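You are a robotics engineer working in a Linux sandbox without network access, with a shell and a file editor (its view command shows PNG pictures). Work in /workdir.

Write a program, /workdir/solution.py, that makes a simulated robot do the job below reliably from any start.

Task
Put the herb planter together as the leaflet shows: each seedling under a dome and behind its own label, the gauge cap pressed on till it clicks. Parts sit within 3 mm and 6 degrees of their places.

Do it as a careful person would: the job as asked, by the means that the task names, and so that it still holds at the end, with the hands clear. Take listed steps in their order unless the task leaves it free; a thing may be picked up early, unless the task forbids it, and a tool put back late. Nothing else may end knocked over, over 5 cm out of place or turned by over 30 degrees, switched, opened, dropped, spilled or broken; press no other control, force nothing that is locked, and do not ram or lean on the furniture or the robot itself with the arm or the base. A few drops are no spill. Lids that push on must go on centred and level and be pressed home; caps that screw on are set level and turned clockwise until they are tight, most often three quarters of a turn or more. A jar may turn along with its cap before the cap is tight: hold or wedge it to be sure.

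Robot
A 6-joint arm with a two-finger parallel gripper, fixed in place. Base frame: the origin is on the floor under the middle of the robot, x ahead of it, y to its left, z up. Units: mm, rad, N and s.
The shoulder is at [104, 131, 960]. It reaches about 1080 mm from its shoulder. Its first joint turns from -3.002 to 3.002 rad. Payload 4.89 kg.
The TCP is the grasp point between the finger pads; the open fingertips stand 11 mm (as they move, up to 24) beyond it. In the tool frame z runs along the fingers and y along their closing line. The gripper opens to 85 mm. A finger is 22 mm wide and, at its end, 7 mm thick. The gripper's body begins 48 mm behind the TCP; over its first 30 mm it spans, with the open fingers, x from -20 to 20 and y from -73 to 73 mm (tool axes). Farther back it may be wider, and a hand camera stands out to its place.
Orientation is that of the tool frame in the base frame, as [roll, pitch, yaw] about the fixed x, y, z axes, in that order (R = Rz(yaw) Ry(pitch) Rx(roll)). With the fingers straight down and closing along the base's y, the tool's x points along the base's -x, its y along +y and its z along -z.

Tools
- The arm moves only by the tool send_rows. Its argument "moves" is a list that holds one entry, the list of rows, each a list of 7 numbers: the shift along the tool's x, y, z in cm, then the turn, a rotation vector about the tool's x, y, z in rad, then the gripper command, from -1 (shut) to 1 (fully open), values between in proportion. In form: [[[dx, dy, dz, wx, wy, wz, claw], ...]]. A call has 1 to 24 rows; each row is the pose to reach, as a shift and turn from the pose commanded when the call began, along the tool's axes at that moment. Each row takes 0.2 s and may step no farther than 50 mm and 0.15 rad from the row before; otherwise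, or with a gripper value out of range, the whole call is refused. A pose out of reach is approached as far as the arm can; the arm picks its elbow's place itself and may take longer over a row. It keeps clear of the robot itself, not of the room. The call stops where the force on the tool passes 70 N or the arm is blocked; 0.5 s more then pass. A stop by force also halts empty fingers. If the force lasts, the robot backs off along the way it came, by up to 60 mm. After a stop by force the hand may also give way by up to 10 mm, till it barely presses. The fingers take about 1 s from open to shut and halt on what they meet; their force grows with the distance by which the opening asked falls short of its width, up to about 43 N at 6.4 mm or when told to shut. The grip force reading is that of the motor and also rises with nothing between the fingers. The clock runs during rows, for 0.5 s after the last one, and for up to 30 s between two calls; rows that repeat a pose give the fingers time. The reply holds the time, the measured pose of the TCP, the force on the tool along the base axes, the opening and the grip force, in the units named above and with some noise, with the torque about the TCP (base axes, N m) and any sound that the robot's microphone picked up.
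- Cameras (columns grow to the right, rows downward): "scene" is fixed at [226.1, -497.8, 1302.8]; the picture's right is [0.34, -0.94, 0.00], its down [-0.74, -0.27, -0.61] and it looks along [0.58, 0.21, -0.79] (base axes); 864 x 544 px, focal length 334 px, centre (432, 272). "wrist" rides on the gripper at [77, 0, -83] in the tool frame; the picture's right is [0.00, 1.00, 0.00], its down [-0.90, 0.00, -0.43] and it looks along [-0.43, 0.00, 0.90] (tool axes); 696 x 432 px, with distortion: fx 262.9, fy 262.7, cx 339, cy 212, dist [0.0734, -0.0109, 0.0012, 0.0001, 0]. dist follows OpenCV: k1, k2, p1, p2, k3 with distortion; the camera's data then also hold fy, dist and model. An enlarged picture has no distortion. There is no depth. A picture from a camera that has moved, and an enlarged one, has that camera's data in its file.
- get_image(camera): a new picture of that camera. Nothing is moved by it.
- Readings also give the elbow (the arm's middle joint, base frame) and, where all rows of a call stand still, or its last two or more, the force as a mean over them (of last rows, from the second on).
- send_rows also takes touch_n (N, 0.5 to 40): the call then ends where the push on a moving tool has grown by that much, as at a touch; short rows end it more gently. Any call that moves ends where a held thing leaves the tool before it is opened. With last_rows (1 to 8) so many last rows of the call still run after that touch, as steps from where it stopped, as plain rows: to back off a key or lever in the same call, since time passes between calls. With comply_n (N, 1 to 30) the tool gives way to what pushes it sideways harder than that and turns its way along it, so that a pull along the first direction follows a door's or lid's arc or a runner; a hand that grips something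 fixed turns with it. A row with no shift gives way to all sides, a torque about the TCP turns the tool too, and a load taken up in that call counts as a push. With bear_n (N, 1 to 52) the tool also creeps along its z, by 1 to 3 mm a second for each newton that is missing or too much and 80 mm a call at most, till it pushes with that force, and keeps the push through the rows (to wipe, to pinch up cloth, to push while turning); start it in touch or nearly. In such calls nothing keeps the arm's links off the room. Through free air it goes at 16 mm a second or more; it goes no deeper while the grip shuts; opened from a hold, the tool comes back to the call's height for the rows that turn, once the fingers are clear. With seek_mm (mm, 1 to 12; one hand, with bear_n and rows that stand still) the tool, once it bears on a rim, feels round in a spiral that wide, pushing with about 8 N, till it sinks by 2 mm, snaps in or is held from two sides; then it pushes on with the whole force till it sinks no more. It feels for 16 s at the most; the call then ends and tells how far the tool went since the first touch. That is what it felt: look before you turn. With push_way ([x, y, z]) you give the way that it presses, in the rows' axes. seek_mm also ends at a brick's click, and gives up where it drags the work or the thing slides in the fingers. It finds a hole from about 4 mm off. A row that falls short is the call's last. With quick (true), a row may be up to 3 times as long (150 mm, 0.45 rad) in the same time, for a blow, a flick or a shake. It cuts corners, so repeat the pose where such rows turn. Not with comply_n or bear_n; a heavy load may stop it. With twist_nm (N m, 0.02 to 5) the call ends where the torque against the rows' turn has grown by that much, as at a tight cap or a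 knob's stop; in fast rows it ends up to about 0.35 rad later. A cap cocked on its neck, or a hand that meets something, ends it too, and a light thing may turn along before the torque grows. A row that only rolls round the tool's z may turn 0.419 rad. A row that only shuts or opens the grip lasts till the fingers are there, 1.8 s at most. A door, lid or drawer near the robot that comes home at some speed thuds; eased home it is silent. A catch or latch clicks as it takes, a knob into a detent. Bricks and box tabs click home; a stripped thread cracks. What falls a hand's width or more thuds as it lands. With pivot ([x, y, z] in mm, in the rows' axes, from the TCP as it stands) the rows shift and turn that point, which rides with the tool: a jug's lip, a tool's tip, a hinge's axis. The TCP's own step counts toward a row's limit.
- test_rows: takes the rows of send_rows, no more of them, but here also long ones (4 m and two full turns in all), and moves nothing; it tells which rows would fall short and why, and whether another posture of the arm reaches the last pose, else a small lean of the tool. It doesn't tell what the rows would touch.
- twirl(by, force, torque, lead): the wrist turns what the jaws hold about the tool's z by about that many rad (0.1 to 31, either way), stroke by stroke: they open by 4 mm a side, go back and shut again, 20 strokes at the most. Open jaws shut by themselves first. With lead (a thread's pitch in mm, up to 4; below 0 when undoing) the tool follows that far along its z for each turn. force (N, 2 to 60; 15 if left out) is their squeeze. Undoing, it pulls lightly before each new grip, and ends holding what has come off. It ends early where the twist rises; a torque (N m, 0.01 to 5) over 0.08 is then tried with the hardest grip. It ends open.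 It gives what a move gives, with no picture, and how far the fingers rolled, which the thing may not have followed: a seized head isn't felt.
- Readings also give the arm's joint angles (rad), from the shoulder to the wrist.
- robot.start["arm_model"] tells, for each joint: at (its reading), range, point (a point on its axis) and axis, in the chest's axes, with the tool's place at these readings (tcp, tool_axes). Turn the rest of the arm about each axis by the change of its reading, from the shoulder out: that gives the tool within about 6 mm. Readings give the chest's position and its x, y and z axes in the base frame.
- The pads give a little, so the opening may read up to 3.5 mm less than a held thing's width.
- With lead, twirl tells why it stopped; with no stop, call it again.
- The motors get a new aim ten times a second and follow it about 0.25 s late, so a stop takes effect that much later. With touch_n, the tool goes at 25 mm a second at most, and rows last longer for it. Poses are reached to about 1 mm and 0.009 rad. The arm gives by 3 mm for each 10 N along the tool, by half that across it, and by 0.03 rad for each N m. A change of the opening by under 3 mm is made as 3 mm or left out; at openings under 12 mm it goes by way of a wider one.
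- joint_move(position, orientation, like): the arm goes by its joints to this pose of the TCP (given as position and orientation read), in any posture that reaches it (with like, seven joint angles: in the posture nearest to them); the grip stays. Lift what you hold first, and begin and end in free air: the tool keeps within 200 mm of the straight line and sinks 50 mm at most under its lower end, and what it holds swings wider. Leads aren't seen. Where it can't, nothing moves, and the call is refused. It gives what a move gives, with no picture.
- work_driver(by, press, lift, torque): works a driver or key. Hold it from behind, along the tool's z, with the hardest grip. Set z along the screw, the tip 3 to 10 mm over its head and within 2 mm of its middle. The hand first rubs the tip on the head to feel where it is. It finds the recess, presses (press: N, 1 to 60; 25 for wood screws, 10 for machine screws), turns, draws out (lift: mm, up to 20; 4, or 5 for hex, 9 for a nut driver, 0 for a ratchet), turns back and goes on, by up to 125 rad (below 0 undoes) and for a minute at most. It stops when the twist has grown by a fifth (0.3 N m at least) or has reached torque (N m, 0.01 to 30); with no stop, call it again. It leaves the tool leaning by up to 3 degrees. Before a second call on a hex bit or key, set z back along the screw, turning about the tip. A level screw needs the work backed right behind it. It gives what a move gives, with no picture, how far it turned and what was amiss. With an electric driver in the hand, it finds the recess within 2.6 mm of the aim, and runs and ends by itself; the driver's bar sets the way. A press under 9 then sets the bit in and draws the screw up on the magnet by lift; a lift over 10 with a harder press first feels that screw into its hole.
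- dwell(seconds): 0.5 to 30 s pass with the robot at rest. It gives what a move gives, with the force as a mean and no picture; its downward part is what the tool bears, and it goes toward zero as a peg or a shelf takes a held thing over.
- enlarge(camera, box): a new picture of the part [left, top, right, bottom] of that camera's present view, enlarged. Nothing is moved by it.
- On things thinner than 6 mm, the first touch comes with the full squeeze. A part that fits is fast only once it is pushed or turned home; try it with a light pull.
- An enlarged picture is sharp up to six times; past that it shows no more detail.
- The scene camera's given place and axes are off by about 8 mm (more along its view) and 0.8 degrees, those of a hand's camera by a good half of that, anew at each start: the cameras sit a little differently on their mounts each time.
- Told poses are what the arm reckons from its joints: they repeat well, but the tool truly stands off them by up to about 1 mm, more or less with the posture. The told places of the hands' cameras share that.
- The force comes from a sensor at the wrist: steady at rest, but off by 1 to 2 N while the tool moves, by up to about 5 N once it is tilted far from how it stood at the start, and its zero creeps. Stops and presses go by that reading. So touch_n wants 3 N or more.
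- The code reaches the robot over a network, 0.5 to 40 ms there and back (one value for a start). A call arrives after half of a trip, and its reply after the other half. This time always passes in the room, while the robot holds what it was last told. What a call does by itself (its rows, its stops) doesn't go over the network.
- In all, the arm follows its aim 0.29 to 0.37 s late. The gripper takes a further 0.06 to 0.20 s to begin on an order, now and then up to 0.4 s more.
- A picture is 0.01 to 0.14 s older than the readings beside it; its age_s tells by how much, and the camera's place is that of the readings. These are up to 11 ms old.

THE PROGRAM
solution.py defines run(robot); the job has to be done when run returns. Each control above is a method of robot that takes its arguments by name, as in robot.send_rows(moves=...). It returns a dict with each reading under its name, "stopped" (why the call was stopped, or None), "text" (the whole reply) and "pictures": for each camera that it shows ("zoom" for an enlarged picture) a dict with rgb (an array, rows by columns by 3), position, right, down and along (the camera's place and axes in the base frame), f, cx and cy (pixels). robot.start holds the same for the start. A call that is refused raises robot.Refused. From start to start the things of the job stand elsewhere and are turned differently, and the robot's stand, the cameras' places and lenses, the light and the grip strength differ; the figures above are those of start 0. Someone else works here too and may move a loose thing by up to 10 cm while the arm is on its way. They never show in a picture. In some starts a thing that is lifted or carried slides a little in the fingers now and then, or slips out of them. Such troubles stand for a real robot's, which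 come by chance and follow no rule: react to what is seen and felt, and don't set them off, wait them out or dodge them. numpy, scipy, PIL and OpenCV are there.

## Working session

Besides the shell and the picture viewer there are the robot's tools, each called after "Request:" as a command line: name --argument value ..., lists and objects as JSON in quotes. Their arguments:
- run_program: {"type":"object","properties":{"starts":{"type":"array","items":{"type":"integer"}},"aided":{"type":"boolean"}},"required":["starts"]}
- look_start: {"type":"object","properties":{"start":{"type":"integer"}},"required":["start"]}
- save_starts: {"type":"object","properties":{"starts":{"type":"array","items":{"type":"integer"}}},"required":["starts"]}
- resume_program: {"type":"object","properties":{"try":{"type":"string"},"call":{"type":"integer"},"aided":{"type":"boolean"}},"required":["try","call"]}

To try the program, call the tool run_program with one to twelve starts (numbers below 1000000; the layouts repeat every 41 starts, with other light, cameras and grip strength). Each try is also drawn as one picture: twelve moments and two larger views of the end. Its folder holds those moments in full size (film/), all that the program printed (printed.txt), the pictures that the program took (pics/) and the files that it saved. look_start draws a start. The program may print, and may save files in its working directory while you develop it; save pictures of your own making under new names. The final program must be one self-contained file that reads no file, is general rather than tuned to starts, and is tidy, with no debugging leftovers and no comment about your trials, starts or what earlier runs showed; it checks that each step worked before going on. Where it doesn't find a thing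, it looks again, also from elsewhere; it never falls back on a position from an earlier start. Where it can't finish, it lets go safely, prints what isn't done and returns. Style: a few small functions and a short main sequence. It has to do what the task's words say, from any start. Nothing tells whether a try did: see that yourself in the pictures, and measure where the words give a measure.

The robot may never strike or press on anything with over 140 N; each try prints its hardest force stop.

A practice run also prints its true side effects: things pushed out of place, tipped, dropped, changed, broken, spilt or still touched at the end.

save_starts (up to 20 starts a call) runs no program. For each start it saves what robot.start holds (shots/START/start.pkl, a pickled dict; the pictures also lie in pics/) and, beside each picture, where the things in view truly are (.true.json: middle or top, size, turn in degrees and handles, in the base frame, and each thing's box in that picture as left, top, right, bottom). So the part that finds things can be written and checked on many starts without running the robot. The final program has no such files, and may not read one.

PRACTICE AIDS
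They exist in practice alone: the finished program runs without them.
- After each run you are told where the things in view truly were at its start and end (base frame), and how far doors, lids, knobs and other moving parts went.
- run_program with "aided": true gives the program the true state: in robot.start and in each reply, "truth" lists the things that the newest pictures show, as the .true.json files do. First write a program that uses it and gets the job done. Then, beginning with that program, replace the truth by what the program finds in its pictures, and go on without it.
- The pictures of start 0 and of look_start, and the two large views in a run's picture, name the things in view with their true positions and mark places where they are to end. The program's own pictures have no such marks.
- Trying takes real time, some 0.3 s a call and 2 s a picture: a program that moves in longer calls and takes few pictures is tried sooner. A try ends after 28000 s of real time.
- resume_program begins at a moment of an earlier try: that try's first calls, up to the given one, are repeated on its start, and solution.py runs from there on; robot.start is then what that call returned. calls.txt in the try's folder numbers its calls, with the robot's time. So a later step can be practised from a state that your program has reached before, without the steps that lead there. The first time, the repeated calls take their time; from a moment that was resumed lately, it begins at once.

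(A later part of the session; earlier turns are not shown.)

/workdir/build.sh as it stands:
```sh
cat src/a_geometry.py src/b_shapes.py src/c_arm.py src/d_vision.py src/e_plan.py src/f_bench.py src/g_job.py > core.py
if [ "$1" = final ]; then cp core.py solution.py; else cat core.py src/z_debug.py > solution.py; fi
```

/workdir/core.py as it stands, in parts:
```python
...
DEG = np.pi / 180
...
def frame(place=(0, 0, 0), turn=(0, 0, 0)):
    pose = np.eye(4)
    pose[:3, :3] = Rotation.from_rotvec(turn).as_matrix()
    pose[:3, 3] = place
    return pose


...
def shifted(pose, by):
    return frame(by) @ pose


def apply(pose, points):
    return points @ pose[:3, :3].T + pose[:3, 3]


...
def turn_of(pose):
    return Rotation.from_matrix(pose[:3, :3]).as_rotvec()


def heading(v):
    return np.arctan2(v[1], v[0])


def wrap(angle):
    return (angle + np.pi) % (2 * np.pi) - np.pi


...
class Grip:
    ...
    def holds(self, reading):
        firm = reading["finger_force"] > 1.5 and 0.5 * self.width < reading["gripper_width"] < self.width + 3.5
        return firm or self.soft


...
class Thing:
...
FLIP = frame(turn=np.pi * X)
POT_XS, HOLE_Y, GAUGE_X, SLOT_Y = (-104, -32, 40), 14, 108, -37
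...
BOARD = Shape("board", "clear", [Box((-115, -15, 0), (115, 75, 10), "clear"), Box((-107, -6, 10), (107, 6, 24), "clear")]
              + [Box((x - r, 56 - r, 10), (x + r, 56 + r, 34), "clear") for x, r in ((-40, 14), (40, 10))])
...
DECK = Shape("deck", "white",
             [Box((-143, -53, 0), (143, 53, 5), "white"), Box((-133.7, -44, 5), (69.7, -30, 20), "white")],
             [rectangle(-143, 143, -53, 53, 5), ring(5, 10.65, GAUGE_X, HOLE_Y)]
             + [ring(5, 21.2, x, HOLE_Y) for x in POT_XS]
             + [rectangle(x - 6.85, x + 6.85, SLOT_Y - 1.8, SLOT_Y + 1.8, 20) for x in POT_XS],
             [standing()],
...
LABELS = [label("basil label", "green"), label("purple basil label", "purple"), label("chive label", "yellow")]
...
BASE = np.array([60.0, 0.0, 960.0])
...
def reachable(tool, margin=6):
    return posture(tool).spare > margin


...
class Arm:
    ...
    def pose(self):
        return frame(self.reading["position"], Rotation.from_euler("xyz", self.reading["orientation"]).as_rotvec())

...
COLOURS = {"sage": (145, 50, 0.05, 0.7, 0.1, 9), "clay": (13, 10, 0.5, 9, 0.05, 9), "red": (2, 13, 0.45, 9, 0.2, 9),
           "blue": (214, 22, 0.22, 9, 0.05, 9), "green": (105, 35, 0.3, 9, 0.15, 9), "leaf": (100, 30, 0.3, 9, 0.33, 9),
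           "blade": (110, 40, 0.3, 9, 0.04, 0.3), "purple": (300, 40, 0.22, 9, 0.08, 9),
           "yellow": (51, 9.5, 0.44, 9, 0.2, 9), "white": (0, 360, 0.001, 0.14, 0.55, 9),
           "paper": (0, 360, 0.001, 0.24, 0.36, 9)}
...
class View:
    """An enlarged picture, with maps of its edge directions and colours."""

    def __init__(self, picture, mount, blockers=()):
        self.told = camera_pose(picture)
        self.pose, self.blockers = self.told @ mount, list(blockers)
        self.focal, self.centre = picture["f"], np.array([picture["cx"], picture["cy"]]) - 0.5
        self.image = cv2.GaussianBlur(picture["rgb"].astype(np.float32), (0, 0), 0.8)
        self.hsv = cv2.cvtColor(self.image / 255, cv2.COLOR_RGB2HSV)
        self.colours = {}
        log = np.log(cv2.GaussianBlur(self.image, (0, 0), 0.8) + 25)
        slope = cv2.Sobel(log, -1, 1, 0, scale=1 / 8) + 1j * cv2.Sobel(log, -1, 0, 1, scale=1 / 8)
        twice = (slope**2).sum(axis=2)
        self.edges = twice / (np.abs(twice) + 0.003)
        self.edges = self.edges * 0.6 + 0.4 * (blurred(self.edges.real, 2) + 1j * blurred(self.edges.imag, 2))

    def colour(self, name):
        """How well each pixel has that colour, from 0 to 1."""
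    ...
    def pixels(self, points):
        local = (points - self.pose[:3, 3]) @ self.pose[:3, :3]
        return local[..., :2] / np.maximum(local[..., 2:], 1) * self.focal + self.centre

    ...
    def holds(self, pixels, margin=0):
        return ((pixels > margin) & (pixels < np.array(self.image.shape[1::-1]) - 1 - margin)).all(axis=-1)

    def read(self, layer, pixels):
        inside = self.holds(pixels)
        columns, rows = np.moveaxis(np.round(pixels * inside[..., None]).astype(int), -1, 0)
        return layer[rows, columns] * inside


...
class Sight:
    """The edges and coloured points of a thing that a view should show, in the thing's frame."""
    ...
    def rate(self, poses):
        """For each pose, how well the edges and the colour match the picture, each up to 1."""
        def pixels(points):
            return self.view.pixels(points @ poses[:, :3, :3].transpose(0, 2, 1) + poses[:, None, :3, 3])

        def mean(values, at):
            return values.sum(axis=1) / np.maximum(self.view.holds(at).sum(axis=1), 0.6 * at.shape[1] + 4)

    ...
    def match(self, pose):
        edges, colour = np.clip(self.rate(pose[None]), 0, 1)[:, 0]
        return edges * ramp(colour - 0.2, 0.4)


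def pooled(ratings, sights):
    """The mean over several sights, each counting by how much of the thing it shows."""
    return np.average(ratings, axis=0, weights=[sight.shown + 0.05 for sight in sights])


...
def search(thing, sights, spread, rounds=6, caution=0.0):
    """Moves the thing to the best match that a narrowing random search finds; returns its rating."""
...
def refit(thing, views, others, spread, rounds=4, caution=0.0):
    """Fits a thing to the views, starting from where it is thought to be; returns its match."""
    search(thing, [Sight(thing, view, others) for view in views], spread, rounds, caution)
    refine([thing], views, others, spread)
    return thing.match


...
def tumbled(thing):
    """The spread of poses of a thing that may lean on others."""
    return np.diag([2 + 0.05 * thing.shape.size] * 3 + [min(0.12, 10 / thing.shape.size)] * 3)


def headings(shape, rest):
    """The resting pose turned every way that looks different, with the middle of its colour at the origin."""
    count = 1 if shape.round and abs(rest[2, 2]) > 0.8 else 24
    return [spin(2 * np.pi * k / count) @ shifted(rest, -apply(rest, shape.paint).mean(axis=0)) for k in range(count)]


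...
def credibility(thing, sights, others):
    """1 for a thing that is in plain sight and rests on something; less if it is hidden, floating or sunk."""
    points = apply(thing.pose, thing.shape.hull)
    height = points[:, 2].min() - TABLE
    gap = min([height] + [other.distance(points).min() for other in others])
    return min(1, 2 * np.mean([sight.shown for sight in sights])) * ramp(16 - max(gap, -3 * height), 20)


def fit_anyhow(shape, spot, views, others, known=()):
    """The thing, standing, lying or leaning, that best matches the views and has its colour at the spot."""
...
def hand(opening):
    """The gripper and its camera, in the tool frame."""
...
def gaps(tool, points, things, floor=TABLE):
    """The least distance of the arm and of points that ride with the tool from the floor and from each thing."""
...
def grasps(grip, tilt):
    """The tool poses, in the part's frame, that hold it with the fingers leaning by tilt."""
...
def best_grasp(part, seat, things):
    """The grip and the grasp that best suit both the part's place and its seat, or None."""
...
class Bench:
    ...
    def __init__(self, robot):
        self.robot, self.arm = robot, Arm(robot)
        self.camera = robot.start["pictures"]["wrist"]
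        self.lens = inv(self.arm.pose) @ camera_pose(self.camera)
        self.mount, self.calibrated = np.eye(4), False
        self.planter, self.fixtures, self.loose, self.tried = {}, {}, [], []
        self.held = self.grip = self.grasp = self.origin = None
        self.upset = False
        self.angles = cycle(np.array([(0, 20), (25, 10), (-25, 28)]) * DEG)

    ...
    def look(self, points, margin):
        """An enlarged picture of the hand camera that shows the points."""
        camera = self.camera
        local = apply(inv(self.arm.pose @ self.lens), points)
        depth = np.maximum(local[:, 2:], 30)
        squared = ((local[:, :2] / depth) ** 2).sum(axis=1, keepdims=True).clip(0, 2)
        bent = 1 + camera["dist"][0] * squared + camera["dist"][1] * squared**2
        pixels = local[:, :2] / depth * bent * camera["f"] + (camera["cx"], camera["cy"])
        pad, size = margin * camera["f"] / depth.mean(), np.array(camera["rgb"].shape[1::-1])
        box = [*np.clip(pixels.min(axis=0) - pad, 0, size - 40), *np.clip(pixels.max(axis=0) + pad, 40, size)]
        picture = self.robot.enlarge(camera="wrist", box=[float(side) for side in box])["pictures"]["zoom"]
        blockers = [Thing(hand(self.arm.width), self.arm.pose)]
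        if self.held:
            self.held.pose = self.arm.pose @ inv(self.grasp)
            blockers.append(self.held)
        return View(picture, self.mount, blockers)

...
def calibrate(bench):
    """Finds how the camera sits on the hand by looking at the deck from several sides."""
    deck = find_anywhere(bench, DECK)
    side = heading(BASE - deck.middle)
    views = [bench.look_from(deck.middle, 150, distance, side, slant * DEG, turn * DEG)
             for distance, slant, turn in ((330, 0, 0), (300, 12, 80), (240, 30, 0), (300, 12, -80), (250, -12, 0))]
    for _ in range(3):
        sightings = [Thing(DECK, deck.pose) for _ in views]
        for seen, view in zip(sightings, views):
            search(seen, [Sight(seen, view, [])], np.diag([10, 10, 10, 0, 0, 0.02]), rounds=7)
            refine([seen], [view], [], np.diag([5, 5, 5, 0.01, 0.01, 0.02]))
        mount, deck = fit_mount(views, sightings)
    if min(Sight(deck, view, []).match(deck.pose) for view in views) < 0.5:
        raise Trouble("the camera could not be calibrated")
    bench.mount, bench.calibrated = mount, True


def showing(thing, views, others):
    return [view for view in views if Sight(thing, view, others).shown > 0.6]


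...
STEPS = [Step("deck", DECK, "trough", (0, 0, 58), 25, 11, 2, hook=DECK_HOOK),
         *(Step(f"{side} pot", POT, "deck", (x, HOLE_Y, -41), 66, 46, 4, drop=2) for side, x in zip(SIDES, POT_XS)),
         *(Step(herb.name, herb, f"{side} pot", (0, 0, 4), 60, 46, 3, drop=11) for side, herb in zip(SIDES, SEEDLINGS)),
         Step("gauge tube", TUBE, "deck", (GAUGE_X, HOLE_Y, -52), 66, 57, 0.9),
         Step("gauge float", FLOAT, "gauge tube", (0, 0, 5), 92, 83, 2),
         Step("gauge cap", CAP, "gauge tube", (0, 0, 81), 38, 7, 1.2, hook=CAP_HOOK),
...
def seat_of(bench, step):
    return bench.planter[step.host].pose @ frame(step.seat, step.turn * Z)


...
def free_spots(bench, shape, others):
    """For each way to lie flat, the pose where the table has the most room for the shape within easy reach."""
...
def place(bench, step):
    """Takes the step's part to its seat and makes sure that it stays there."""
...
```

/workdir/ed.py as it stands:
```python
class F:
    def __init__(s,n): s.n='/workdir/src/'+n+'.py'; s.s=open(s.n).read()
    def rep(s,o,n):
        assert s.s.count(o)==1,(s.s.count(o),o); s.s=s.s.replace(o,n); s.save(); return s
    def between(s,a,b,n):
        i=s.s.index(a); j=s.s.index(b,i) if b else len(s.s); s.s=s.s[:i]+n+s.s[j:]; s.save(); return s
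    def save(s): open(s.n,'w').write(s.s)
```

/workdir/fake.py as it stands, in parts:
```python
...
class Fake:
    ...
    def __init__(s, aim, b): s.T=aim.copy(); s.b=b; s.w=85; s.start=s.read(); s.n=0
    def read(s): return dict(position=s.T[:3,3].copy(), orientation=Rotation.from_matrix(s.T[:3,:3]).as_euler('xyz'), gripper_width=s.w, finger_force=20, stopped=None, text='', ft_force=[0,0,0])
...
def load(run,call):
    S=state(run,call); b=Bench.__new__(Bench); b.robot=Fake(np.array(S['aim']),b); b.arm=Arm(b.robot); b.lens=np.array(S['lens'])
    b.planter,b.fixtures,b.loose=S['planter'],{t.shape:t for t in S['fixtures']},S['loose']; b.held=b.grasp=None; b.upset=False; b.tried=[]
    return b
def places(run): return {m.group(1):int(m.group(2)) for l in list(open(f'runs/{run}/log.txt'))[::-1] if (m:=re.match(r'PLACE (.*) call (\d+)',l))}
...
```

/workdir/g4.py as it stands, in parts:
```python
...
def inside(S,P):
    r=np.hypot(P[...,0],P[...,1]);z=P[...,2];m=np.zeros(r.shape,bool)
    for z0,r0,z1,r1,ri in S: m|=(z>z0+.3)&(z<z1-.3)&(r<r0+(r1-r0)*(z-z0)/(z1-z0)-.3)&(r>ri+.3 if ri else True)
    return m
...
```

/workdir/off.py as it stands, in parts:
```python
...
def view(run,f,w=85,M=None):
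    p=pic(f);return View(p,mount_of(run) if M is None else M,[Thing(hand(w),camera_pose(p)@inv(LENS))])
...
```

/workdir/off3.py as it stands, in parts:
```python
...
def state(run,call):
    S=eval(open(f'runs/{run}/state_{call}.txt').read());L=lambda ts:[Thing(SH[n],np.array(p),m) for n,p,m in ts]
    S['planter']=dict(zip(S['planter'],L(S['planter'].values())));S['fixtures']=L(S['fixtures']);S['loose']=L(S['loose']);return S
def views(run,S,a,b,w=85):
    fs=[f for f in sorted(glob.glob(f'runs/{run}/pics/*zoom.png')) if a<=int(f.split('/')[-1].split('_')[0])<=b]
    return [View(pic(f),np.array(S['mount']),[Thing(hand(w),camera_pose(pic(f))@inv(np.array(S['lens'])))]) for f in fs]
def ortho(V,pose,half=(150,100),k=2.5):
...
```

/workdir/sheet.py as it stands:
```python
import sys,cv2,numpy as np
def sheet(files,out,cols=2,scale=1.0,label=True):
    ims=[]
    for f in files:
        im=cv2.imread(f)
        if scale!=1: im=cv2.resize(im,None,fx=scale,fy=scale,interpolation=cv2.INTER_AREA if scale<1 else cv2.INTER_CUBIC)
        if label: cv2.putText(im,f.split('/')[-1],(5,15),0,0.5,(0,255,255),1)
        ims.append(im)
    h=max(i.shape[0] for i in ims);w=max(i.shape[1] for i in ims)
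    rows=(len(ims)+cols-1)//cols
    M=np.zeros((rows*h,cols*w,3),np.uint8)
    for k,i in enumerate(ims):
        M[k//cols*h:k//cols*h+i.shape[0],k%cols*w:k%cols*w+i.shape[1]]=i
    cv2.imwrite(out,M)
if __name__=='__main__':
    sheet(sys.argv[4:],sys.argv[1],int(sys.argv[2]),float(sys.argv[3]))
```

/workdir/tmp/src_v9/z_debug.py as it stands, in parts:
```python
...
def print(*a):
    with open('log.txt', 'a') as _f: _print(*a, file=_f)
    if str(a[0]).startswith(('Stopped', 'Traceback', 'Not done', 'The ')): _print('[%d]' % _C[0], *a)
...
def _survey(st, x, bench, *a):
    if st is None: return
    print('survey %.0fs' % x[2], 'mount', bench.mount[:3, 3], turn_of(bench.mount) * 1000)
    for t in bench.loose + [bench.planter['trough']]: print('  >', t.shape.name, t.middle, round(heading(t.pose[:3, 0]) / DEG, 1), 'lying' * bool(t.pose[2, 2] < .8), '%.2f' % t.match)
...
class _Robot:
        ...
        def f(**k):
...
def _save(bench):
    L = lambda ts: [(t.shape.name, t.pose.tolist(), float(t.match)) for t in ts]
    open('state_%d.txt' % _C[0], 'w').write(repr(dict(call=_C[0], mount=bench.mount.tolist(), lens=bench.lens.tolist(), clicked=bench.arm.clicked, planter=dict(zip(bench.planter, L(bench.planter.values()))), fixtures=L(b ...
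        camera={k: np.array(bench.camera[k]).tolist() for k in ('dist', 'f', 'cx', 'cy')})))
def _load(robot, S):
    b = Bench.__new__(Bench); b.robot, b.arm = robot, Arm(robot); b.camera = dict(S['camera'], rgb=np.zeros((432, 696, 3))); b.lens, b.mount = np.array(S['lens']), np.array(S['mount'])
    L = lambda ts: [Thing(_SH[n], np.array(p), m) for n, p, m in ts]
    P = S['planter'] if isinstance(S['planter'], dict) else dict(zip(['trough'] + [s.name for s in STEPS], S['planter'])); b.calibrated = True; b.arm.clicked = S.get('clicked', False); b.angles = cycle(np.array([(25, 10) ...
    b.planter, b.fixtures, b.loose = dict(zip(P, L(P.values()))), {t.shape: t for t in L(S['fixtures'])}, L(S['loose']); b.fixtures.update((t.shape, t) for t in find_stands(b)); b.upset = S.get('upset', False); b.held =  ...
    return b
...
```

```bash
cd /workdir && cat > tmp/wb3.py <<'E'
from off3 import *
import fake,sys,pickle
np.set_printoptions(precision=2, suppress=True, linewidth=200)
R={}
for d in sorted(glob.glob('runs/05[345]_*'))[int(sys.argv[1])::2]:
    run=d.split('/')[1]
    try: call=fake.places(run)['deck']; S=state(run,call)
    except Exception as e: continue
    deck=[t for t in S['loose'] if t.shape is DECK][0]
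    A=views(run,S,0,min(call,46)); out=[]
    for v in A[:6]:
        at=v.pixels(apply(deck.pose,Sight(deck,v,[]).paint)); out.append(v.read(v.image[...,0],at)[v.holds(at)][:,None]*0+np.stack([v.read(v.image[...,k],at)[v.holds(at)] for k in range(3)],1))
    c=np.median(np.vstack(out),axis=0); V=A[6:18]; things=S['loose']+[S['planter']['trough']]
    for p in (0,1,2):
        for v in V: v.hsv=cv2.cvtColor((v.image*(c.mean()/c)**p).astype(np.float32)/255,cv2.COLOR_RGB2HSV); v.colours={}
        for t in things:
            s=[Sight(t,v,things) for v in showing(t,V,things)]
            if s: R.setdefault((t.shape.name,p),[]).append((pooled([x.rate(t.pose[None])[1][0] for x in s],s),run))
pickle.dump(R,open(f'tmp/wb{sys.argv[1]}.pkl','wb'))
E
(python tmp/wb3.py 0 & python tmp/wb3.py 1; wait); python - <<'E'
import pickle,numpy as np
A,B=[pickle.load(open(f'/workdir/tmp/wb{i}.pkl','rb')) for i in (0,1)]
for n in sorted({k[0] for k in A}):
    print(n.ljust(22),*['| '+' '.join('%.2f'%v[0] for v in sorted(A[n,p]+B[n,p])[:3])+' med %.2f'%np.median([v[0] for v in A[n,p]+B[n,p]]) for p in (0,1,2)], sorted(A[n,0]+B[n,0])[0][1])
E
```

```text
basil label            | 0.58 0.58 0.58 med 0.69 | 0.57 0.59 0.61 med 0.70 | 0.56 0.57 0.59 med 0.69 055_start26
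basil seedling         | 0.82 0.89 0.92 med 1.00 | 0.87 0.89 0.91 med 1.00 | 0.89 0.90 0.90 med 1.00 053_start56
chive label            | 0.21 0.33 0.35 med 0.60 | 0.26 0.32 0.39 med 0.58 | 0.14 0.25 0.29 med 0.55 054_start52
chive seedling         | 0.72 0.82 0.83 med 1.00 | 0.72 0.82 0.84 med 1.00 | 0.72 0.82 0.84 med 1.00 054_start70
deck                   | 0.65 0.67 0.73 med 0.83 | 0.74 0.78 0.78 med 0.84 | 0.38 0.64 0.74 med 0.84 053_start56
dome                   | 0.61 0.65 0.66 med 0.93 | 0.77 0.80 0.81 med 0.93 | 0.37 0.39 0.40 med 0.93 055_start25
gauge cap              | 0.62 0.66 0.67 med 0.80 | 0.64 0.69 0.71 med 0.81 | 0.65 0.70 0.71 med 0.82 055_start26
gauge float            | 0.66 0.66 0.67 med 0.82 | 0.66 0.67 0.69 med 0.81 | 0.65 0.67 0.67 med 0.81 054_start69
gauge tube             | 0.53 0.53 0.63 med 0.78 | 0.57 0.65 0.67 med 0.78 | 0.61 0.64 0.66 med 0.78 055_start25
pot                    | 0.53 0.58 0.59 med 0.76 | 0.54 0.62 0.62 med 0.77 | 0.54 0.58 0.59 med 0.78 053_start42
purple basil label     | 0.32 0.38 0.40 med 0.53 | 0.33 0.39 0.44 med 0.56 | 0.35 0.45 0.46 med 0.56 054_start69
purple basil seedling  | 0.78 0.83 0.83 med 0.95 | 0.79 0.84 0.88 med 0.96 | 0.80 0.85 0.88 med 0.97 055_start23
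trough                 | 0.46 0.51 0.69 med 0.85 | 0.61 0.76 0.78 med 0.86 | 0.62 0.62 0.68 med 0.87 055_start25
```

```bash
cd /workdir && python - <<'E'
from ed import F
F('d_vision').rep('def __init__(self, picture, mount, blockers=()):', 'def __init__(self, picture, mount, balance, blockers):')
F('d_vision').rep('self.told @ mount, list(blockers)', 'self.told @ mount, blockers')
F('d_vision').rep('cv2.cvtColor(self.image / 255, cv2.COLOR_RGB2HSV)', 'cv2.cvtColor(np.float32(self.image * balance / 255), cv2.COLOR_RGB2HSV)')
F('d_vision').rep('''        return layer[rows, columns] * inside
''','''        return (layer[rows, columns].T * inside.T).T
''')
F('f_bench').rep('self.mount, self.calibrated = np.eye(4), False', 'self.mount, self.balance, self.calibrated = np.eye(4), np.ones(3), False')
F('f_bench').rep('View(picture, self.mount, blockers)', 'View(picture, self.mount, self.balance, blockers)')
F('f_bench').rep('''"""Finds how the camera sits on the hand by looking at the deck from several sides."""''', '''"""Finds how the camera sits on the hand, and what it shows as white, by looking at the deck from several sides."""''')
F('f_bench').rep('''    bench.mount, bench.calibrated = mount, True
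''', '''    white = np.median([view.read(view.image, view.pixels(point)) for view in views
                       for point in apply(deck.pose, Sight(deck, view, []).paint) if view.holds(view.pixels(point))], axis=0)
    bench.mount, bench.balance, bench.calibrated = mount, white.mean() / white, True
''')
F('z_debug').rep("mount=bench.mount.tolist(),", "mount=bench.mount.tolist(), balance=bench.balance.tolist(),").rep("b.held = b.grasp = None;", "b.held = b.grasp = None; b.balance = np.array(S.get('balance', (1, 1, 1.)));").rep("turn_of(bench.mount) * 1000)", "turn_of(bench.mount) * 1000, 'wb', bench.balance * 100)")
s=open('off3.py').read().replace("np.array(S['mount']),[Thing","np.array(S['mount']),np.array(S.get('balance',(1,1,1.))),[Thing"); open('off3.py','w').write(s)
E
sh build.sh; cat > tmp/wb4.py <<'E'
from off3 import *
import fake,sys,pickle
np.set_printoptions(precision=2, suppress=True, linewidth=200)
for d in sorted(glob.glob('runs/05[345]_*'))[int(sys.argv[1])::2]:
    run=d.split('/')[1]
    try: call=fake.places(run)['deck']; S=state(run,call)
    except Exception as e: continue
    deck=[t for t in S['loose'] if t.shape is DECK][0]
    A=views(run,S,0,min(call,46))
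    white = np.median([view.read(view.image, view.pixels(point)) for view in A[1:6]
                       for point in apply(deck.pose, Sight(deck, view, []).paint) if view.holds(view.pixels(point))], axis=0)
    S['balance']=white.mean()/white; V=views(run,S,0,min(call,46))[6:18]; things=S['loose']
    t=[t for t in things if t.shape is LABELS[2]][0]; B=[f for f in S['fixtures'] if f.shape is BOARD]
    H=[];W=[]
    for v in showing(t,V,things):
        H.append(v.read(v.hsv,v.pixels(apply(t.pose,Sight(t,v,things).paint))))
        if B: W.append(v.read(v.hsv,v.pixels(apply(B[0].pose,np.array([(x,y,10) for x in range(-100,101,20) for y in (22,28,70)])))))
    H=np.vstack(H); H=H[H[:,2]>0]; W=np.vstack(W) if W else H; W=W[W[:,2]>0]
    print(run,'h',np.percentile(H[:,0],(25,50,75)).round(),'s',np.percentile(H[:,1],(25,50,75)),'v %.2f'%np.median(H[:,2]),' board h',np.percentile(W[:,0],(50,90)).round(),'s',np.percentile(W[:,1],(50,90)))
E
(python tmp/wb4.py 0 > tmp/o0 2>&1 & python tmp/wb4.py 1 > tmp/o1 2>&1; wait); cat tmp/o0 tmp/o1 | sort
```

```text
053_start42 h [41. 43. 46.] s [0.54 0.68 0.81] v 0.62  board h [ 35. 210.] s [0.43 0.56]
053_start44 h [40. 42. 47.] s [0.55 0.67 0.83] v 0.72  board h [ 35. 136.] s [0.44 0.58]
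053_start46 h [40. 42. 47.] s [0.51 0.68 0.81] v 0.68  board h [37. 93.] s [0.38 0.55]
053_start48 h [43. 45. 47.] s [0.52 0.7  0.8 ] v 0.65  board h [ 37. 219.] s [0.36 0.65]
053_start49 h [42. 43. 46.] s [0.57 0.73 0.8 ] v 0.65  board h [37. 91.] s [0.44 0.58]
053_start56 h [41. 42. 45.] s [0.5  0.67 0.77] v 0.62  board h [ 35. 134.] s [0.37 0.49]
053_start59 h [40. 42. 47.] s [0.45 0.65 0.8 ] v 0.70  board h [38. 88.] s [0.33 0.48]
053_start61 h [40. 42. 46.] s [0.55 0.72 0.82] v 0.59  board h [ 35. 215.] s [0.45 0.56]
053_start62 h [41. 42. 45.] s [0.43 0.57 0.75] v 0.63  board h [35. 84.] s [0.22 0.33]
053_start63 h [42. 43. 47.] s [0.44 0.69 0.79] v 0.64  board h [ 36. 134.] s [0.31 0.51]
053_start64 h [43. 44. 47.] s [0.57 0.69 0.79] v 0.66  board h [ 37. 130.] s [0.44 0.6 ]
054_start50 h [43. 45. 48.] s [0.57 0.7  0.76] v 0.77  board h [ 35. 215.] s [0.44 0.64]
054_start51 h [41. 43. 44.] s [0.52 0.72 0.81] v 0.59  board h [ 33. 292.] s [0.44 0.66]
054_start52 h [39. 41. 47.] s [0.45 0.71 0.85] v 0.52  board h [36. 76.] s [0.29 0.44]
054_start60 h [42. 44. 48.] s [0.42 0.68 0.8 ] v 0.66  board h [ 37. 150.] s [0.26 0.47]
054_start61 h [40. 41. 45.] s [0.55 0.74 0.81] v 0.59  board h [ 36. 215.] s [0.44 0.58]
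054_start65 h [39. 41. 49.] s [0.46 0.71 0.83] v 0.60  board h [ 35. 219.] s [0.35 0.5 ]
054_start66 h [43. 44. 47.] s [0.49 0.66 0.78] v 0.72  board h [ 38. 104.] s [0.32 0.61]
054_start67 h [41. 43. 45.] s [0.49 0.72 0.8 ] v 0.60  board h [ 34. 301.] s [0.33 0.67]
054_start68 h [42. 44. 46.] s [0.46 0.69 0.81] v 0.65  board h [ 37. 272.] s [0.3 0.6]
054_start69 h [42. 43. 46.] s [0.45 0.62 0.77] v 0.65  board h [37. 87.] s [0.27 0.41]
054_start70 h [42. 44. 47.] s [0.45 0.64 0.79] v 0.69  board h [ 37. 201.] s [0.3  0.52]
054_start71 h [44. 46. 48.] s [0.56 0.71 0.76] v 0.71  board h [ 36. 168.] s [0.4  0.53]
055_start18 h [41. 43. 46.] s [0.56 0.72 0.79] v 0.64  board h [34. 93.] s [0.39 0.46]
055_start19 h [40. 42. 45.] s [0.52 0.73 0.81] v 0.70  board h [39. 99.] s [0.4 0.6]
055_start21 h [41. 42. 45.] s [0.56 0.66 0.77] v 0.68  board h [34. 75.] s [0.37 0.46]
055_start23 h [42. 44. 47.] s [0.52 0.63 0.76] v 0.60  board h [ 35. 100.] s [0.43 0.55]
055_start24 h [44. 45. 47.] s [0.61 0.72 0.79] v 0.72  board h [ 37. 304.] s [0.42 0.61]
055_start25 h [41. 43. 47.] s [0.54 0.73 0.86] v 0.50  board h [39. 78.] s [0.39 0.56]
055_start26 h [39. 41. 43.] s [0.48 0.7  0.8 ] v 0.71  board h [ 36. 267.] s [0.35 0.62]
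055_start29 h [41. 42. 46.] s [0.58 0.72 0.81] v 0.61  board h [ 35. 301.] s [0.4  0.68]
```

```bash
cd /workdir && cat > tmp/wb5.py <<'E'
from off3 import *
import fake,sys,pickle
np.set_printoptions(precision=2, suppress=True, linewidth=200)
for d in sorted(glob.glob('runs/05[345]_*'))[int(sys.argv[1])::2]:
    run=d.split('/')[1]
    try: call=fake.places(run)['deck']; S=state(run,call)
    except Exception as e: continue
    deck=[t for t in S['loose'] if t.shape is DECK][0]
    A=views(run,S,0,min(call,46))
    white = np.median([view.read(view.image, view.pixels(point)) for view in A[1:6]
                       for point in apply(deck.pose, Sight(deck, view, []).paint) if view.holds(view.pixels(point))], axis=0)
    S['balance']=white.mean()/white; V=views(run,S,0,min(call,46))[6:18]; things=S['loose']
    t=[t for t in things if t.shape is LABELS[2]][0]; B=[f for f in S['fixtures'] if f.shape is BOARD]; o=[]
    for c in (51,9.5,.44),(48,9.5,.5),(48,10.5,.52):
        COLOURS['yellow']=c+(9,.2,9); H=[];W=[]
        for v in showing(t,V,things):
            v.colours={}
            H.append(v.read(v.colour('yellow'),v.pixels(apply(t.pose,Sight(t,v,things).paint))))
            W.append(v.read(v.colour('yellow'),v.pixels(apply(B[0].pose,np.array([(x,y,10) for x in range(-100,101,5) for y in (22,28,34,70)])))))
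        o+=[np.hstack(H).mean(),np.hstack(W).mean()]
    print(run,np.array(o))
E
(python tmp/wb5.py 0 > tmp/o0 2>&1 & python tmp/wb5.py 1 > tmp/o1 2>&1; wait); cat tmp/o0 tmp/o1 | sort
```

```text
053_start42 [0.62 0.04 0.76 0.06 0.74 0.06]
053_start44 [0.55 0.04 0.73 0.06 0.74 0.07]
053_start46 [0.47 0.02 0.62 0.06 0.65 0.06]
053_start48 [0.79 0.1  0.8  0.11 0.77 0.11]
053_start49 [0.63 0.06 0.78 0.1  0.78 0.1 ]
053_start56 [0.52 0.04 0.68 0.06 0.68 0.06]
053_start59 [0.36 0.03 0.51 0.08 0.55 0.09]
053_start61 [0.44 0.02 0.66 0.06 0.7  0.06]
053_start62 [0.44 0.04 0.58 0.07 0.57 0.07]
053_start63 [0.53 0.04 0.63 0.06 0.62 0.06]
053_start64 [0.78 0.07 0.85 0.09 0.82 0.1 ]
054_start50 [0.77 0.1  0.8  0.1  0.79 0.1 ]
054_start51 [0.57 0.08 0.7  0.11 0.69 0.11]
054_start52 [0.27 0.01 0.48 0.04 0.54 0.05]
054_start60 [0.55 0.07 0.65 0.09 0.64 0.09]
054_start61 [0.45 0.04 0.7  0.07 0.74 0.08]
054_start65 [0.36 0.03 0.54 0.04 0.58 0.05]
054_start66 [0.67 0.08 0.7  0.1  0.68 0.1 ]
054_start67 [0.55 0.09 0.67 0.11 0.66 0.11]
054_start68 [0.56 0.06 0.66 0.09 0.64 0.09]
054_start69 [0.55 0.05 0.64 0.07 0.63 0.07]
054_start70 [0.52 0.04 0.64 0.06 0.64 0.05]
054_start71 [0.87 0.1  0.85 0.1  0.82 0.1 ]
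055_start18 [0.63 0.05 0.81 0.07 0.82 0.08]
055_start19 [0.49 0.05 0.67 0.09 0.68 0.09]
055_start21 [0.58 0.04 0.77 0.07 0.78 0.08]
055_start23 [0.69 0.05 0.74 0.06 0.72 0.07]
055_start24 [0.86 0.13 0.9  0.13 0.88 0.13]
055_start25 [0.58 0.05 0.74 0.09 0.74 0.1 ]
055_start26 [0.3  0.05 0.51 0.09 0.56 0.1 ]
055_start29 [0.56 0.07 0.77 0.11 0.78 0.11]
```

```bash
cd /workdir && python - <<'E'
from ed import F
F('d_vision').rep('"yellow": (51, 9.5, 0.44, 9, 0.2, 9)', '"yellow": (48, 10.5, 0.52, 9, 0.2, 9)')
F('d_vision').between('def fit_anyhow', 'def read_label', '''def fit_anyhow(shape, spot, views, others, known=()):
    """The thing, standing, lying or leaning, that best matches the views and has its colour at the spot."""
    def promise(thing):
        sights = [Sight(thing, view, others) for view in views]
        return search(thing, sights, tumbled(thing), rounds=3) * (1 + credibility(thing, sights, others))

    def best_fit(poses):
        things = [Thing(shape, pose) for pose in poses]
        for thing in things:
            for scale in 1, 0.5:
                refit(thing, views, others, scale * tumbled(thing))
            thing.match *= credibility(thing, [Sight(thing, view, others) for view in views], others)
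        return max(things, key=lambda thing: thing.match)

    rough = [Thing(shape, shifted(pose, spot)) for rest in (*shape.rests, *shape.falls) for pose in headings(shape, rest)]
    best = best_fit([*(thing.pose for thing in sorted(rough, key=promise)[-5:]), *known])
    if shape is DECK:
        best = best_fit(best.pose @ frame(holes * POT_PITCH * X) for holes in (-1, 0, 1))
    return best


''')
F('b_shapes').rep('POT_XS, HOLE_Y, GAUGE_X, SLOT_Y = (-104, -32, 40), 14, 108, -37', 'POT_XS, POT_PITCH, HOLE_Y, GAUGE_X, SLOT_Y = (-104, -32, 40), 72, 14, 108, -37')
F('b_shapes').rep('14.1, 34, slack=5, turns=range(0, 360, 180))', '14.1, 34, slack=5, tilts=range(0, 41, 5), turns=range(0, 360, 180))')
E
for p in "21 chive" "26 chive.label" "26 float" "26 dome" "19 pot" "26 chive.seedling"; do set -- $p; ls runs/055_start$1/d*exam*.jpg | grep "$2" | tail -3 | tr '\n' ' '; echo; done; sed 's/  */ /g' runs/055_start26/log.txt | grep -v '^ >' | cut -c1-200 | grep -A22 "DROP injected right dome"
```

```text
runs/055_start21/d107_exam_chive_label.jpg runs/055_start21/d108_exam_chive_label.jpg runs/055_start21/d109_exam_chive_label.jpg 
runs/055_start26/d109_exam_chive_label.jpg runs/055_start26/d110_exam_chive_label.jpg runs/055_start26/d111_exam_chive_label.jpg 
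runs/055_start26/d061_exam_gauge_float.jpg runs/055_start26/d062_exam_gauge_float.jpg runs/055_start26/d063_exam_gauge_float.jpg 
runs/055_start26/d090_exam_dome.jpg runs/055_start26/d091_exam_dome.jpg runs/055_start26/d092_exam_dome.jpg 
runs/055_start19/d025_exam_pot.jpg runs/055_start19/d026_exam_pot.jpg runs/055_start19/d028_exam_pot.jpg 
runs/055_start26/d044_exam_chive_seedling.jpg runs/055_start26/d045_exam_chive_seedling.jpg runs/055_start26/d046_exam_chive_seedling.jpg 
 DROP injected right dome 310 call 671
 [672] heard: thud
 TROUBLE the dome slipped out of the fingers
Stopped short, as the dome slipped out of the fingers.
 TILTED purple basil label [598.0, -632.0, 774.0] 11 -155.0 [747.0, 802.0]
 TILTED seedling dome [576.0, -601.0, 772.0] 136 -165.0 [724.0, 819.0]
 TILTED gauge float [534.0, -495.0, 746.0] 90 -90.0 [738.0, 753.0]
 strays dome call 697 111s [ 809. -318. 828.]/0.18 [ 572. -521. 765.]/0.11 [ 577. -601. 771.]/0.37 [ 819. -384. 829.]/0.19 [ 789. -417. 817.]/0.19
 examine dome [ 576.5 -600.9 771.3] m0.37 -> [ 575.8 -600.6 771.7] tilt 136 m0.32 #85 56s ERR [-0.2 0.4] 74.4 tilt 136
survey 283s mount [-0.6 1.5 4.9] [ 5.1 1.9 -1.5]
PLACE right dome call 705 t 1294.9
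 examine dome [ 575.8 -600.6 771.7] m0.32 -> [ 575.9 -600.6 771.7] tilt 136 m0.32 #86 40s ERR [-0.1 0.4] 74.3 tilt 136
 TURN ABOUT dome
 track dome [ 555.6 -616.5 798.3] moved [ 0.1 -0.3 0. ] m0.50 #87 ERR [ 0.1 -0. ] 74.3 tilt 136
 track dome [ 555.7 -616.4 798.3] moved [0. 0.1 0. ] m0.49 #88 ERR [0.1 0.2] 74.3 tilt 136
 [719] stop: row 14: touch as was asked; the commande [ 591.7 -585.5 800.4] [-0.5, 0.4, 0.1] 36.0
Stopped short, as the fingers were blocked on their way to the dome.
 strays dome call 744 58s [ 849. -348. 825.]/0.20 [ 670. -537. 811.]/0.16 [ 542. -501. 774.]/0.06 [ 678. -451. 800.]/0.14 [ 502. -511. 769.]/0.03
 examine dome [ 848.7 -348.2 825.3] m0.20 -> [ 858. -308.8 793.3] tilt 79 m0.17 #89 30s ERR [71. 20.2] -20.5 tilt 0
 examine dome [ 670.2 -537.1 811. ] m0.16 -> [ 673.7 -533.9 807.3] tilt 101 m0.23 #90 23s ERR [95.7 69.1] 92.3 tilt 136
 examine dome [ 678.1 -451.2 800.3] m0.14 -> [ 725.5 -481.1 812.3] tilt 116 m0.26 #91 27s ERR [ -10.5 -101.1] 21.5 tilt 0
survey 242s mount [-0.6 1.5 4.9] [ 5.1 1.9 -1.5]
PLACE right dome call 768 t 1439.7
```

```bash
cd /workdir && python sheet.py tmp/s.png 2 0.55 runs/055_start21/d109_exam_chive_label.jpg runs/055_start26/d111_exam_chive_label.jpg runs/055_start26/d063_exam_gauge_float.jpg runs/055_start26/d086_exam_dome.jpg runs/055_start19/d026_exam_pot.jpg runs/055_start26/d046_exam_chive_seedling.jpg
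```

```text
(no output)
```

View /workdir/tmp/s.png

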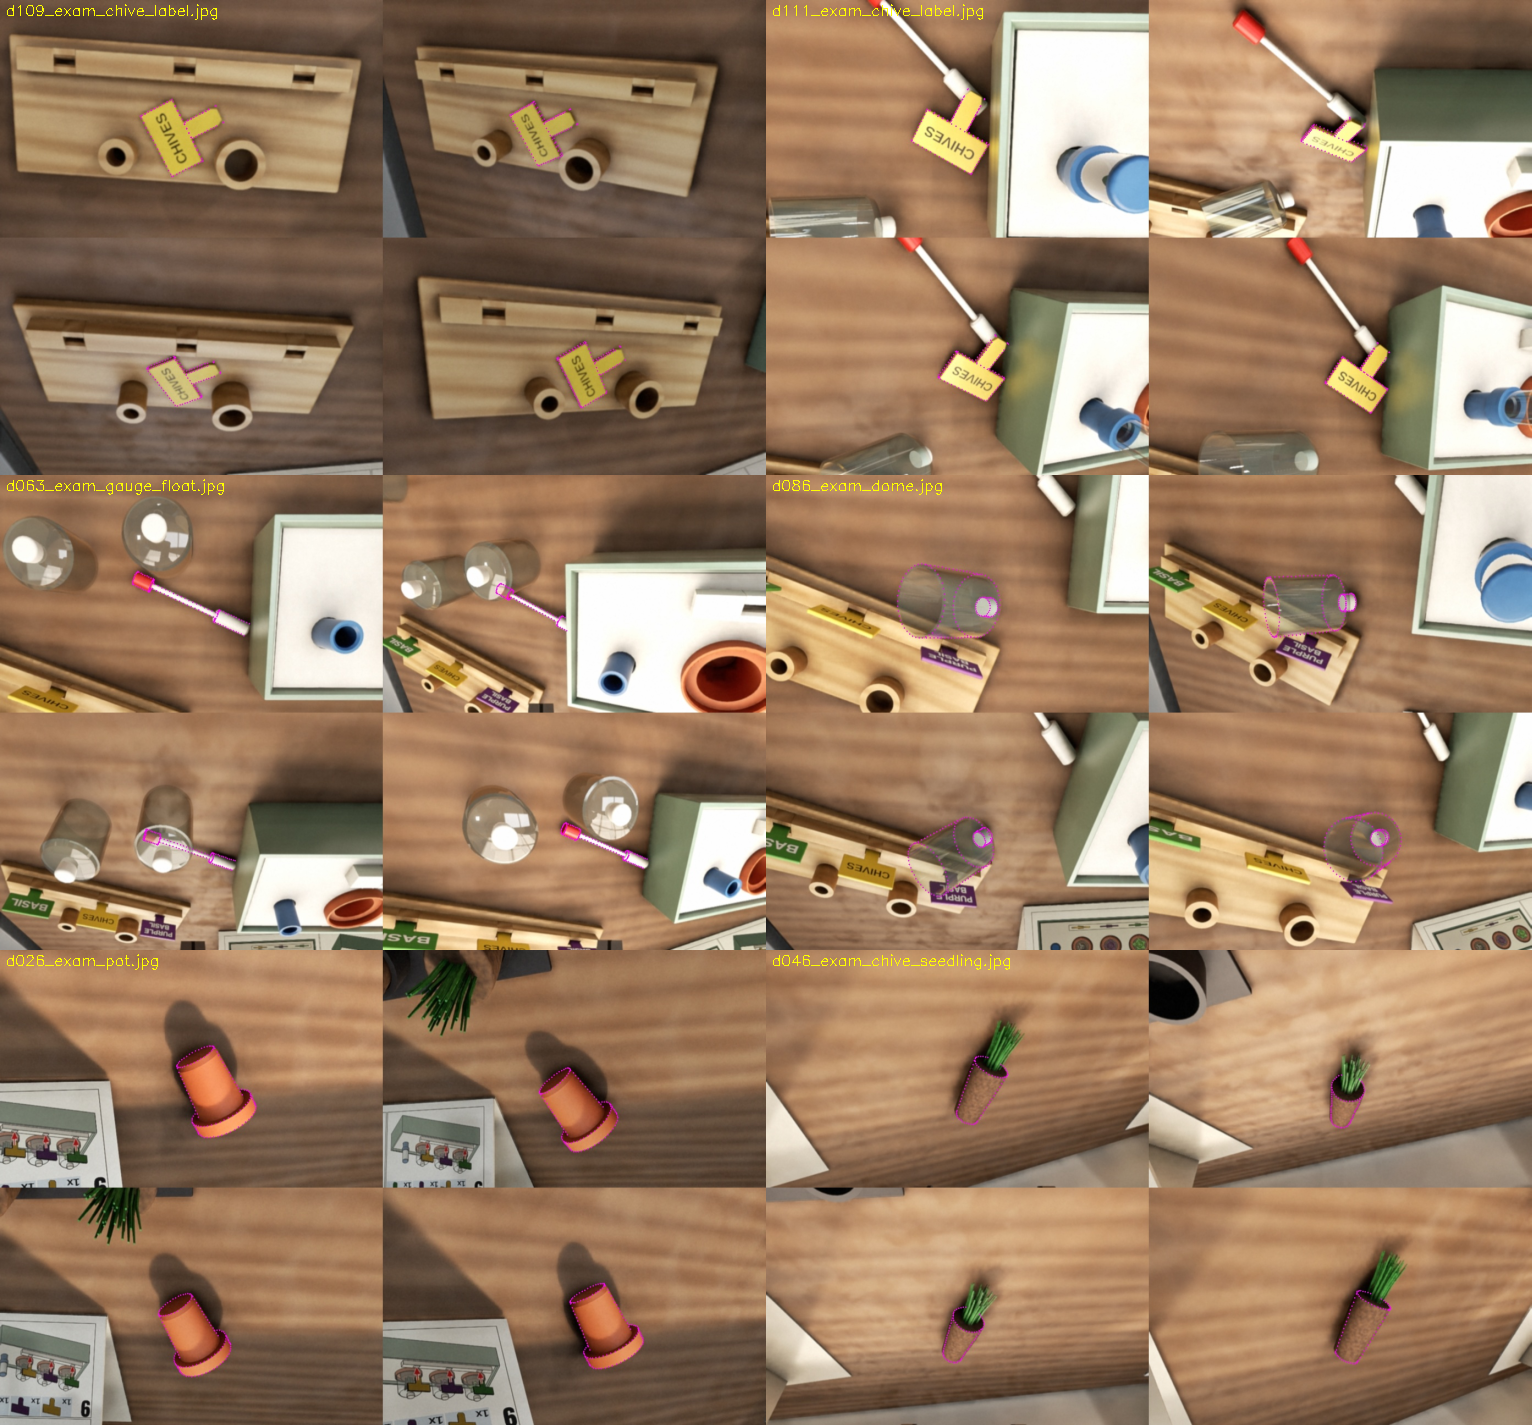

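```bash
cd /workdir && cat fuzz.py; cat > hard.py <<'E'
# replays the plan of every state in which no grasp was found
from fake import *
def cases():
    out=[]
    for d in sorted(glob.glob('runs/0[45]*_*')):
        run=d.split('/')[1]
        if int(run[:3])<44: continue
        try: L=list(open(d+'/log.txt'))
        except: continue
        seen=set(); cur=None
        for l in L:
            if m:=re.match(r'PLACE (.*) call (\d+)',l): cur=(m.group(1),int(m.group(2))); err=0
            if (m:=re.search(r'examine.*ERR \[ *(\S+) +(\S+) *\]',l)): err=np.hypot(float(m.group(1)),float(m.group(2)))
            if l.startswith('Stopped short') and ('no grasp' in l or 'blocked' in l) and cur and cur[0] not in seen and err<6:
                seen.add(cur[0]); out.append((run,*cur,'blocked' in l))
    return out
if __name__=='__main__':
    C=cases(); k=int(sys.argv[1])
    for i,(run,name,call,bl) in list(enumerate(C))[k::2]:
        if len(sys.argv)>2 and str(i) not in sys.argv[2:]: continue
        b=load(run,call); step=[s for s in STEPS if s.name==name][0]; t0=time.time(); G=[]
        old=core.pick
        def pk(bench,part,choice):
            if choice: G.append('g%d/%.0f/%.0f'%(choice[0].width,np.arccos(-(part.pose@choice[1])[2,2])/DEG,np.arcsin((part.pose@choice[1])[2,1])/DEG))
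            old(bench,part,choice)
        core.pick=pk
        part=min([t for t in b.loose if t.shape is step.shape],key=lambda t:norm(t.middle-seat_of(b,step)[:3,3])); at=apply(inv(b.planter['trough'].pose),part.middle).round()
        try: place(b,step); r='ok'
        except Trouble as e: r=str(e)
        core.pick=old
        print('%2d'%i,run,name,call,'B'*bl,at,r,G,'%.0fs'%(time.time()-t0),flush=True)
E
sh build.sh; (python hard.py 0 > tmp/o0 2>&1 & python hard.py 1 > tmp/o1 2>&1; wait); cat tmp/o0 tmp/o1 | sort
```

```text
from fake import *
import sys, collections
seed=int(sys.argv[1]); N=int(sys.argv[2]); only=sys.argv[3] if len(sys.argv)>3 else ''
rng=np.random.default_rng(seed)
runs=[r.split('/')[-1] for r in glob.glob('runs/04[3-6]_*') if 'INSPECT' in open(r+'/log.txt').read()]
def case(k):
    rng=np.random.default_rng([seed,k])
    while True:
        run=sorted(runs)[rng.integers(len(runs))]; P=places(run); step=STEPS[rng.integers(len(STEPS))]
        if only not in step.name: continue
        try: b=load(run,P[step.name])
        except Exception: continue
        seat=seat_of(b,step); parts=[t for t in b.loose if t.shape is step.shape]
        if not parts: continue
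        part=min(parts,key=lambda t:norm(t.middle-seat[:3,3])); others=[t for t in b.things if t is not part]
        poses=[p for p in part.shape.falls if part.shape is not DECK]*2+[standing()]*(part.shape in (POT,DOME,CAP,DECK))+[p for p in part.shape.rests if p[2,2]<.5]*2
        t=rng.uniform(0,1); spot=part.middle*(1-t)+seat[:3,3]*t+rng.normal(size=3)*(70 if part.shape.round else 30)
        pose=spin(rng.uniform(0,6.283))@poses[rng.integers(len(poses))]
        part.pose=shifted(pose,(spot-apply(pose,part.shape.middle))*(1,1,0))
        pts=apply(part.pose,part.shape.hull); gap=min(o.distance(pts).min() for o in others)
        loc=apply(inv(b.planter['trough'].pose),part.middle)
        if gap<0 or (abs(loc[0])<150 and abs(loc[1])<60): continue
        b.loose=[t for t in b.loose if t is part or t.shape is not part.shape]+[]
        b.fixtures.update({k:t for k,t in enumerate(parts) if t is not part})
        near=min(others,key=lambda o:o.distance(pts).min())
        return run,b,step,part,gap,near,loc
if __name__=='__main__':
    res=collections.defaultdict(list)
    for k in range(N):
        run,b,step,part,gap,near,loc=case(k); t0=time.time(); tilt=np.degrees(np.arccos(part.pose[2,2])); r=norm((part.middle-BASE)[:2]); hd=heading(part.pose[:3,2])-heading(part.middle-BASE)
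        try: place(b,step); ok=True
        except Trouble as e:
            ok=False; print(k,run,step.name,'tilt %.0f r %.0f hd %.0f gap %.0f'%(tilt,r,wrap(hd)/DEG,gap),near.shape.name,loc[:2],str(e)[:40],'%.0fs'%(time.time()-t0),flush=True)
        res[step.name.split()[-1]].append(ok)
    print({k:'%d/%d'%(sum(v),len(v)) for k,v in res.items()})
 0 046_start4 right pot 132  [-392.  309.   28.] no grasp reaches the pot [] 6s
 1 048_start13 deck 129  [  1. -85.  45.] ok ['g14/45/-44'] 0s
 2 048_start15 deck 38  [ -50. -144.   10.] ok ['g35/0/0'] 0s
 3 048_start17 basil label 671  [174.  29.  14.] no grasp reaches the basil label [] 3s
 4 048_start9 middle dome 720  [-31.  13.  69.] no grasp reaches the dome [] 21s
 5 053_start61 deck 38  [ -33. -143.   10.] ok ['g35/15/0', 'g14/0/-0'] 3s
 6 054_start69 right pot 247  [-247.  252.   29.] ok ['g52/45/0'] 1s
 7 055_start18 left dome 512 B [210. -55.  37.] ok ['g15/0/0'] 1s
 8 055_start19 right pot 198  [-408.  212.   21.] no grasp reaches the pot [] 37s
 9 055_start21 chive label 732  [318.  52.  10.] no grasp reaches the chive label [] 2s
10 055_start26 chive seedling 303  [-433.  218.   17.] no grasp reaches the chive seedling [] 2s
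11 055_start26 gauge float 473  [201.  -6.   6.] no grasp reaches the gauge float [] 12s
12 055_start26 right dome 705 B [239.  57.  32.] ok ['g15/15/-12', 'g15/60/-0'] 6s
13 055_start26 chive label 904  [173.  -7.   7.] no grasp reaches the chive label [] 3s
14 055_start29 deck 81 B [  0. -15.  49.] ok ['g14/40/40'] 0s
```

```bash
cd /workdir && cat > tmp/why.py <<'E'
from hard import *
C=cases()
for i in map(int,sys.argv[1:]):
    run,name,call,bl=C[i]; b=load(run,call); step=[s for s in STEPS if s.name==name][0]
    part=min([t for t in b.loose if t.shape is step.shape],key=lambda t:norm(t.middle-seat_of(b,step)[:3,3])); others=[t for t in b.things if t is not part]
    print(i,name,part.middle,'r',norm((part.middle-BASE)[:2]).round(),'axis vs radial',round(wrap(heading(part.pose[:3,2])-heading(part.middle-BASE))/DEG),'tilt',round(np.arccos(part.pose[2,2])/DEG))
    for grip in part.shape.grips:
        points = np.vstack([hand(o).hull for o in (grip.wide, grip.width)]); cnt=Counter(); good=[]
        for e,end in enumerate([np.eye(4),frame((2 * grip.foot[2] + grip.length) * Z) @ FLIP]):
            for tilt,side in product(grip.tilts,(-1,1)):
                for g in grasps(grip,side*tilt*DEG):
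                    tool=part.pose@end@g
                    if tool[2,2]>0: continue
                    if not reachable(tool): cnt['reach']+=1; continue
                    room=[gaps(tool,points,[])[0]]+[gaps(tool,points,[o])[1:].min(initial=99) for o in others]
                    if min(room)<.5: cnt[(['table']+[o.shape.name for o in others])[np.argmin(room)]]+=1; continue
                    if not reachable(shifted(tool,110*Z)): cnt['rise']+=1; continue
                    good.append((e,side*tilt,round(np.arcsin(tool[2,1])/DEG)))
        print('  ',grip.width,dict(cnt),good[:12])
E
python tmp/why.py 0 8 10 3 9 11 13 4
```

```text
0 right pot [1127.2 -328.4  768.5] r 1117.0 axis vs radial 100 tilt 0
   52 {'reach': 1368} []
   52 {'reach': 2736} []
8 right pot [1068.2 -173.8  761.3] r 1023.0 axis vs radial -7 tilt 77
   52 {'reach': 1268, 'table': 28, 'pot': 10, 'trough': 20, 'deck': 8, 'chive seedling': 11, 'purple basil seedling': 13, 'leaflet': 7, 'basil seedling': 1} [(1, 65, 5), (1, 70, 5)]
   52 {'reach': 2528, 'table': 57, 'pot': 18, 'trough': 48, 'deck': 14, 'chive seedling': 18, 'purple basil seedling': 27, 'basil seedling': 11, 'leaflet': 11} [(1, 65, 9), (1, 70, 9), (1, 70, 5), (1, 70, 0)]
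10 chive seedling [1164.2 -241.5  756.7] r 1130.0 axis vs radial 129 tilt 92
   31 {'reach': 432} []
   31 {'reach': 936} []
3 basil label [ 565.8 -572.7  753.9] r 764.0 axis vs radial 180 tilt 124
   2.7 {'table': 8, 'reach': 68} []
   46 {'reach': 18, 'table': 5, 'deck': 4, 'gauge cap': 6, 'trough': 3} []
9 chive label [ 552.4 -616.7  749.6] r 789.0 axis vs radial -56 tilt 91
   2.7 {'reach': 34, 'table': 42} []
   46 {'reach': 2, 'board': 34} []
11 gauge float [ 556.3 -529.4  745.5] r 726.0 axis vs radial -113 tilt 90
   10.8 {'reach': 601, 'table': 274, 'dome': 457, 'trough': 23, 'deck': 5, 'pot': 8} []
13 chive label [ 577.1 -507.7  747.3] r 725.0 axis vs radial -29 tilt 106
   2.7 {'reach': 36, 'table': 40} []
   46 {'reach': 7, 'deck': 17, 'gauge cap': 10, 'trough': 2} []
4 middle dome [ 592.5 -308.4  809.5] r 615.0 axis vs radial 60 tilt 105
   15.3 {'tray': 2, 'pot': 338, 'dome': 275, 'reach': 462, 'table': 87, 'leaflet': 26, 'gauge cap': 62, 'trough': 18, 'purple basil seedling': 90, 'deck': 8} []
```

```bash
cd /workdir && cat > tmp/why2.py <<'E'
from hard import *
C=cases()
for i in map(int,sys.argv[1:]):
    run,name,call,bl=C[i]; b=load(run,call); step=[s for s in STEPS if s.name==name][0]
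    part=min([t for t in b.loose if t.shape is step.shape],key=lambda t:norm(t.middle-seat_of(b,step)[:3,3])); others=[t for t in b.things if t is not part]
    for pose in free_spots(b,part.shape,others):
        print(apply(inv(b.planter['trough'].pose),pose[:3,3]), pose[:3,2], bool(best_grasp(part,pose,others)), bool(best_grasp(Thing(part.shape,pose),seat_of(b,step),others)))
    for t in others: print(t.shape.name, apply(inv(b.planter['trough'].pose),t.middle).round(),end='; ')
E
python tmp/why2.py 8
```

```text
[-300.  -111.8   15.6] [-0.7  0.7  0.2] True False
[-328.2 -140.    15.6] [-0.7 -0.7  0.2] True False
[-271.8 -140.    15.6] [0.7 0.7 0.2] True False
trough [ 0.  0. 35.]; deck [ 1.  2. 68.]; pot [-103.   16.   46.]; pot [-31.  15.  46.]; leaflet [-117.  310.  113.]; tray [-307.   77.   14.]; board [284.  47.  17.]; gauge cap [ 239. -188.   27.]; gauge tube [249.  78.  54.]; chive seedling [-379.   76.   52.]; basil seedling [-308.   77.   49.]; dome [386. -99.  37.]; dome [224. -88.  37.]; purple basil seedling [-236.   79.   49.]; dome [299. -89.  37.]; basil label [354.   6.  34.]; chive label [280.  17.  34.]; purple basil label [205.  27.  34.]; gauge float [330.  65.  62.]; 
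```

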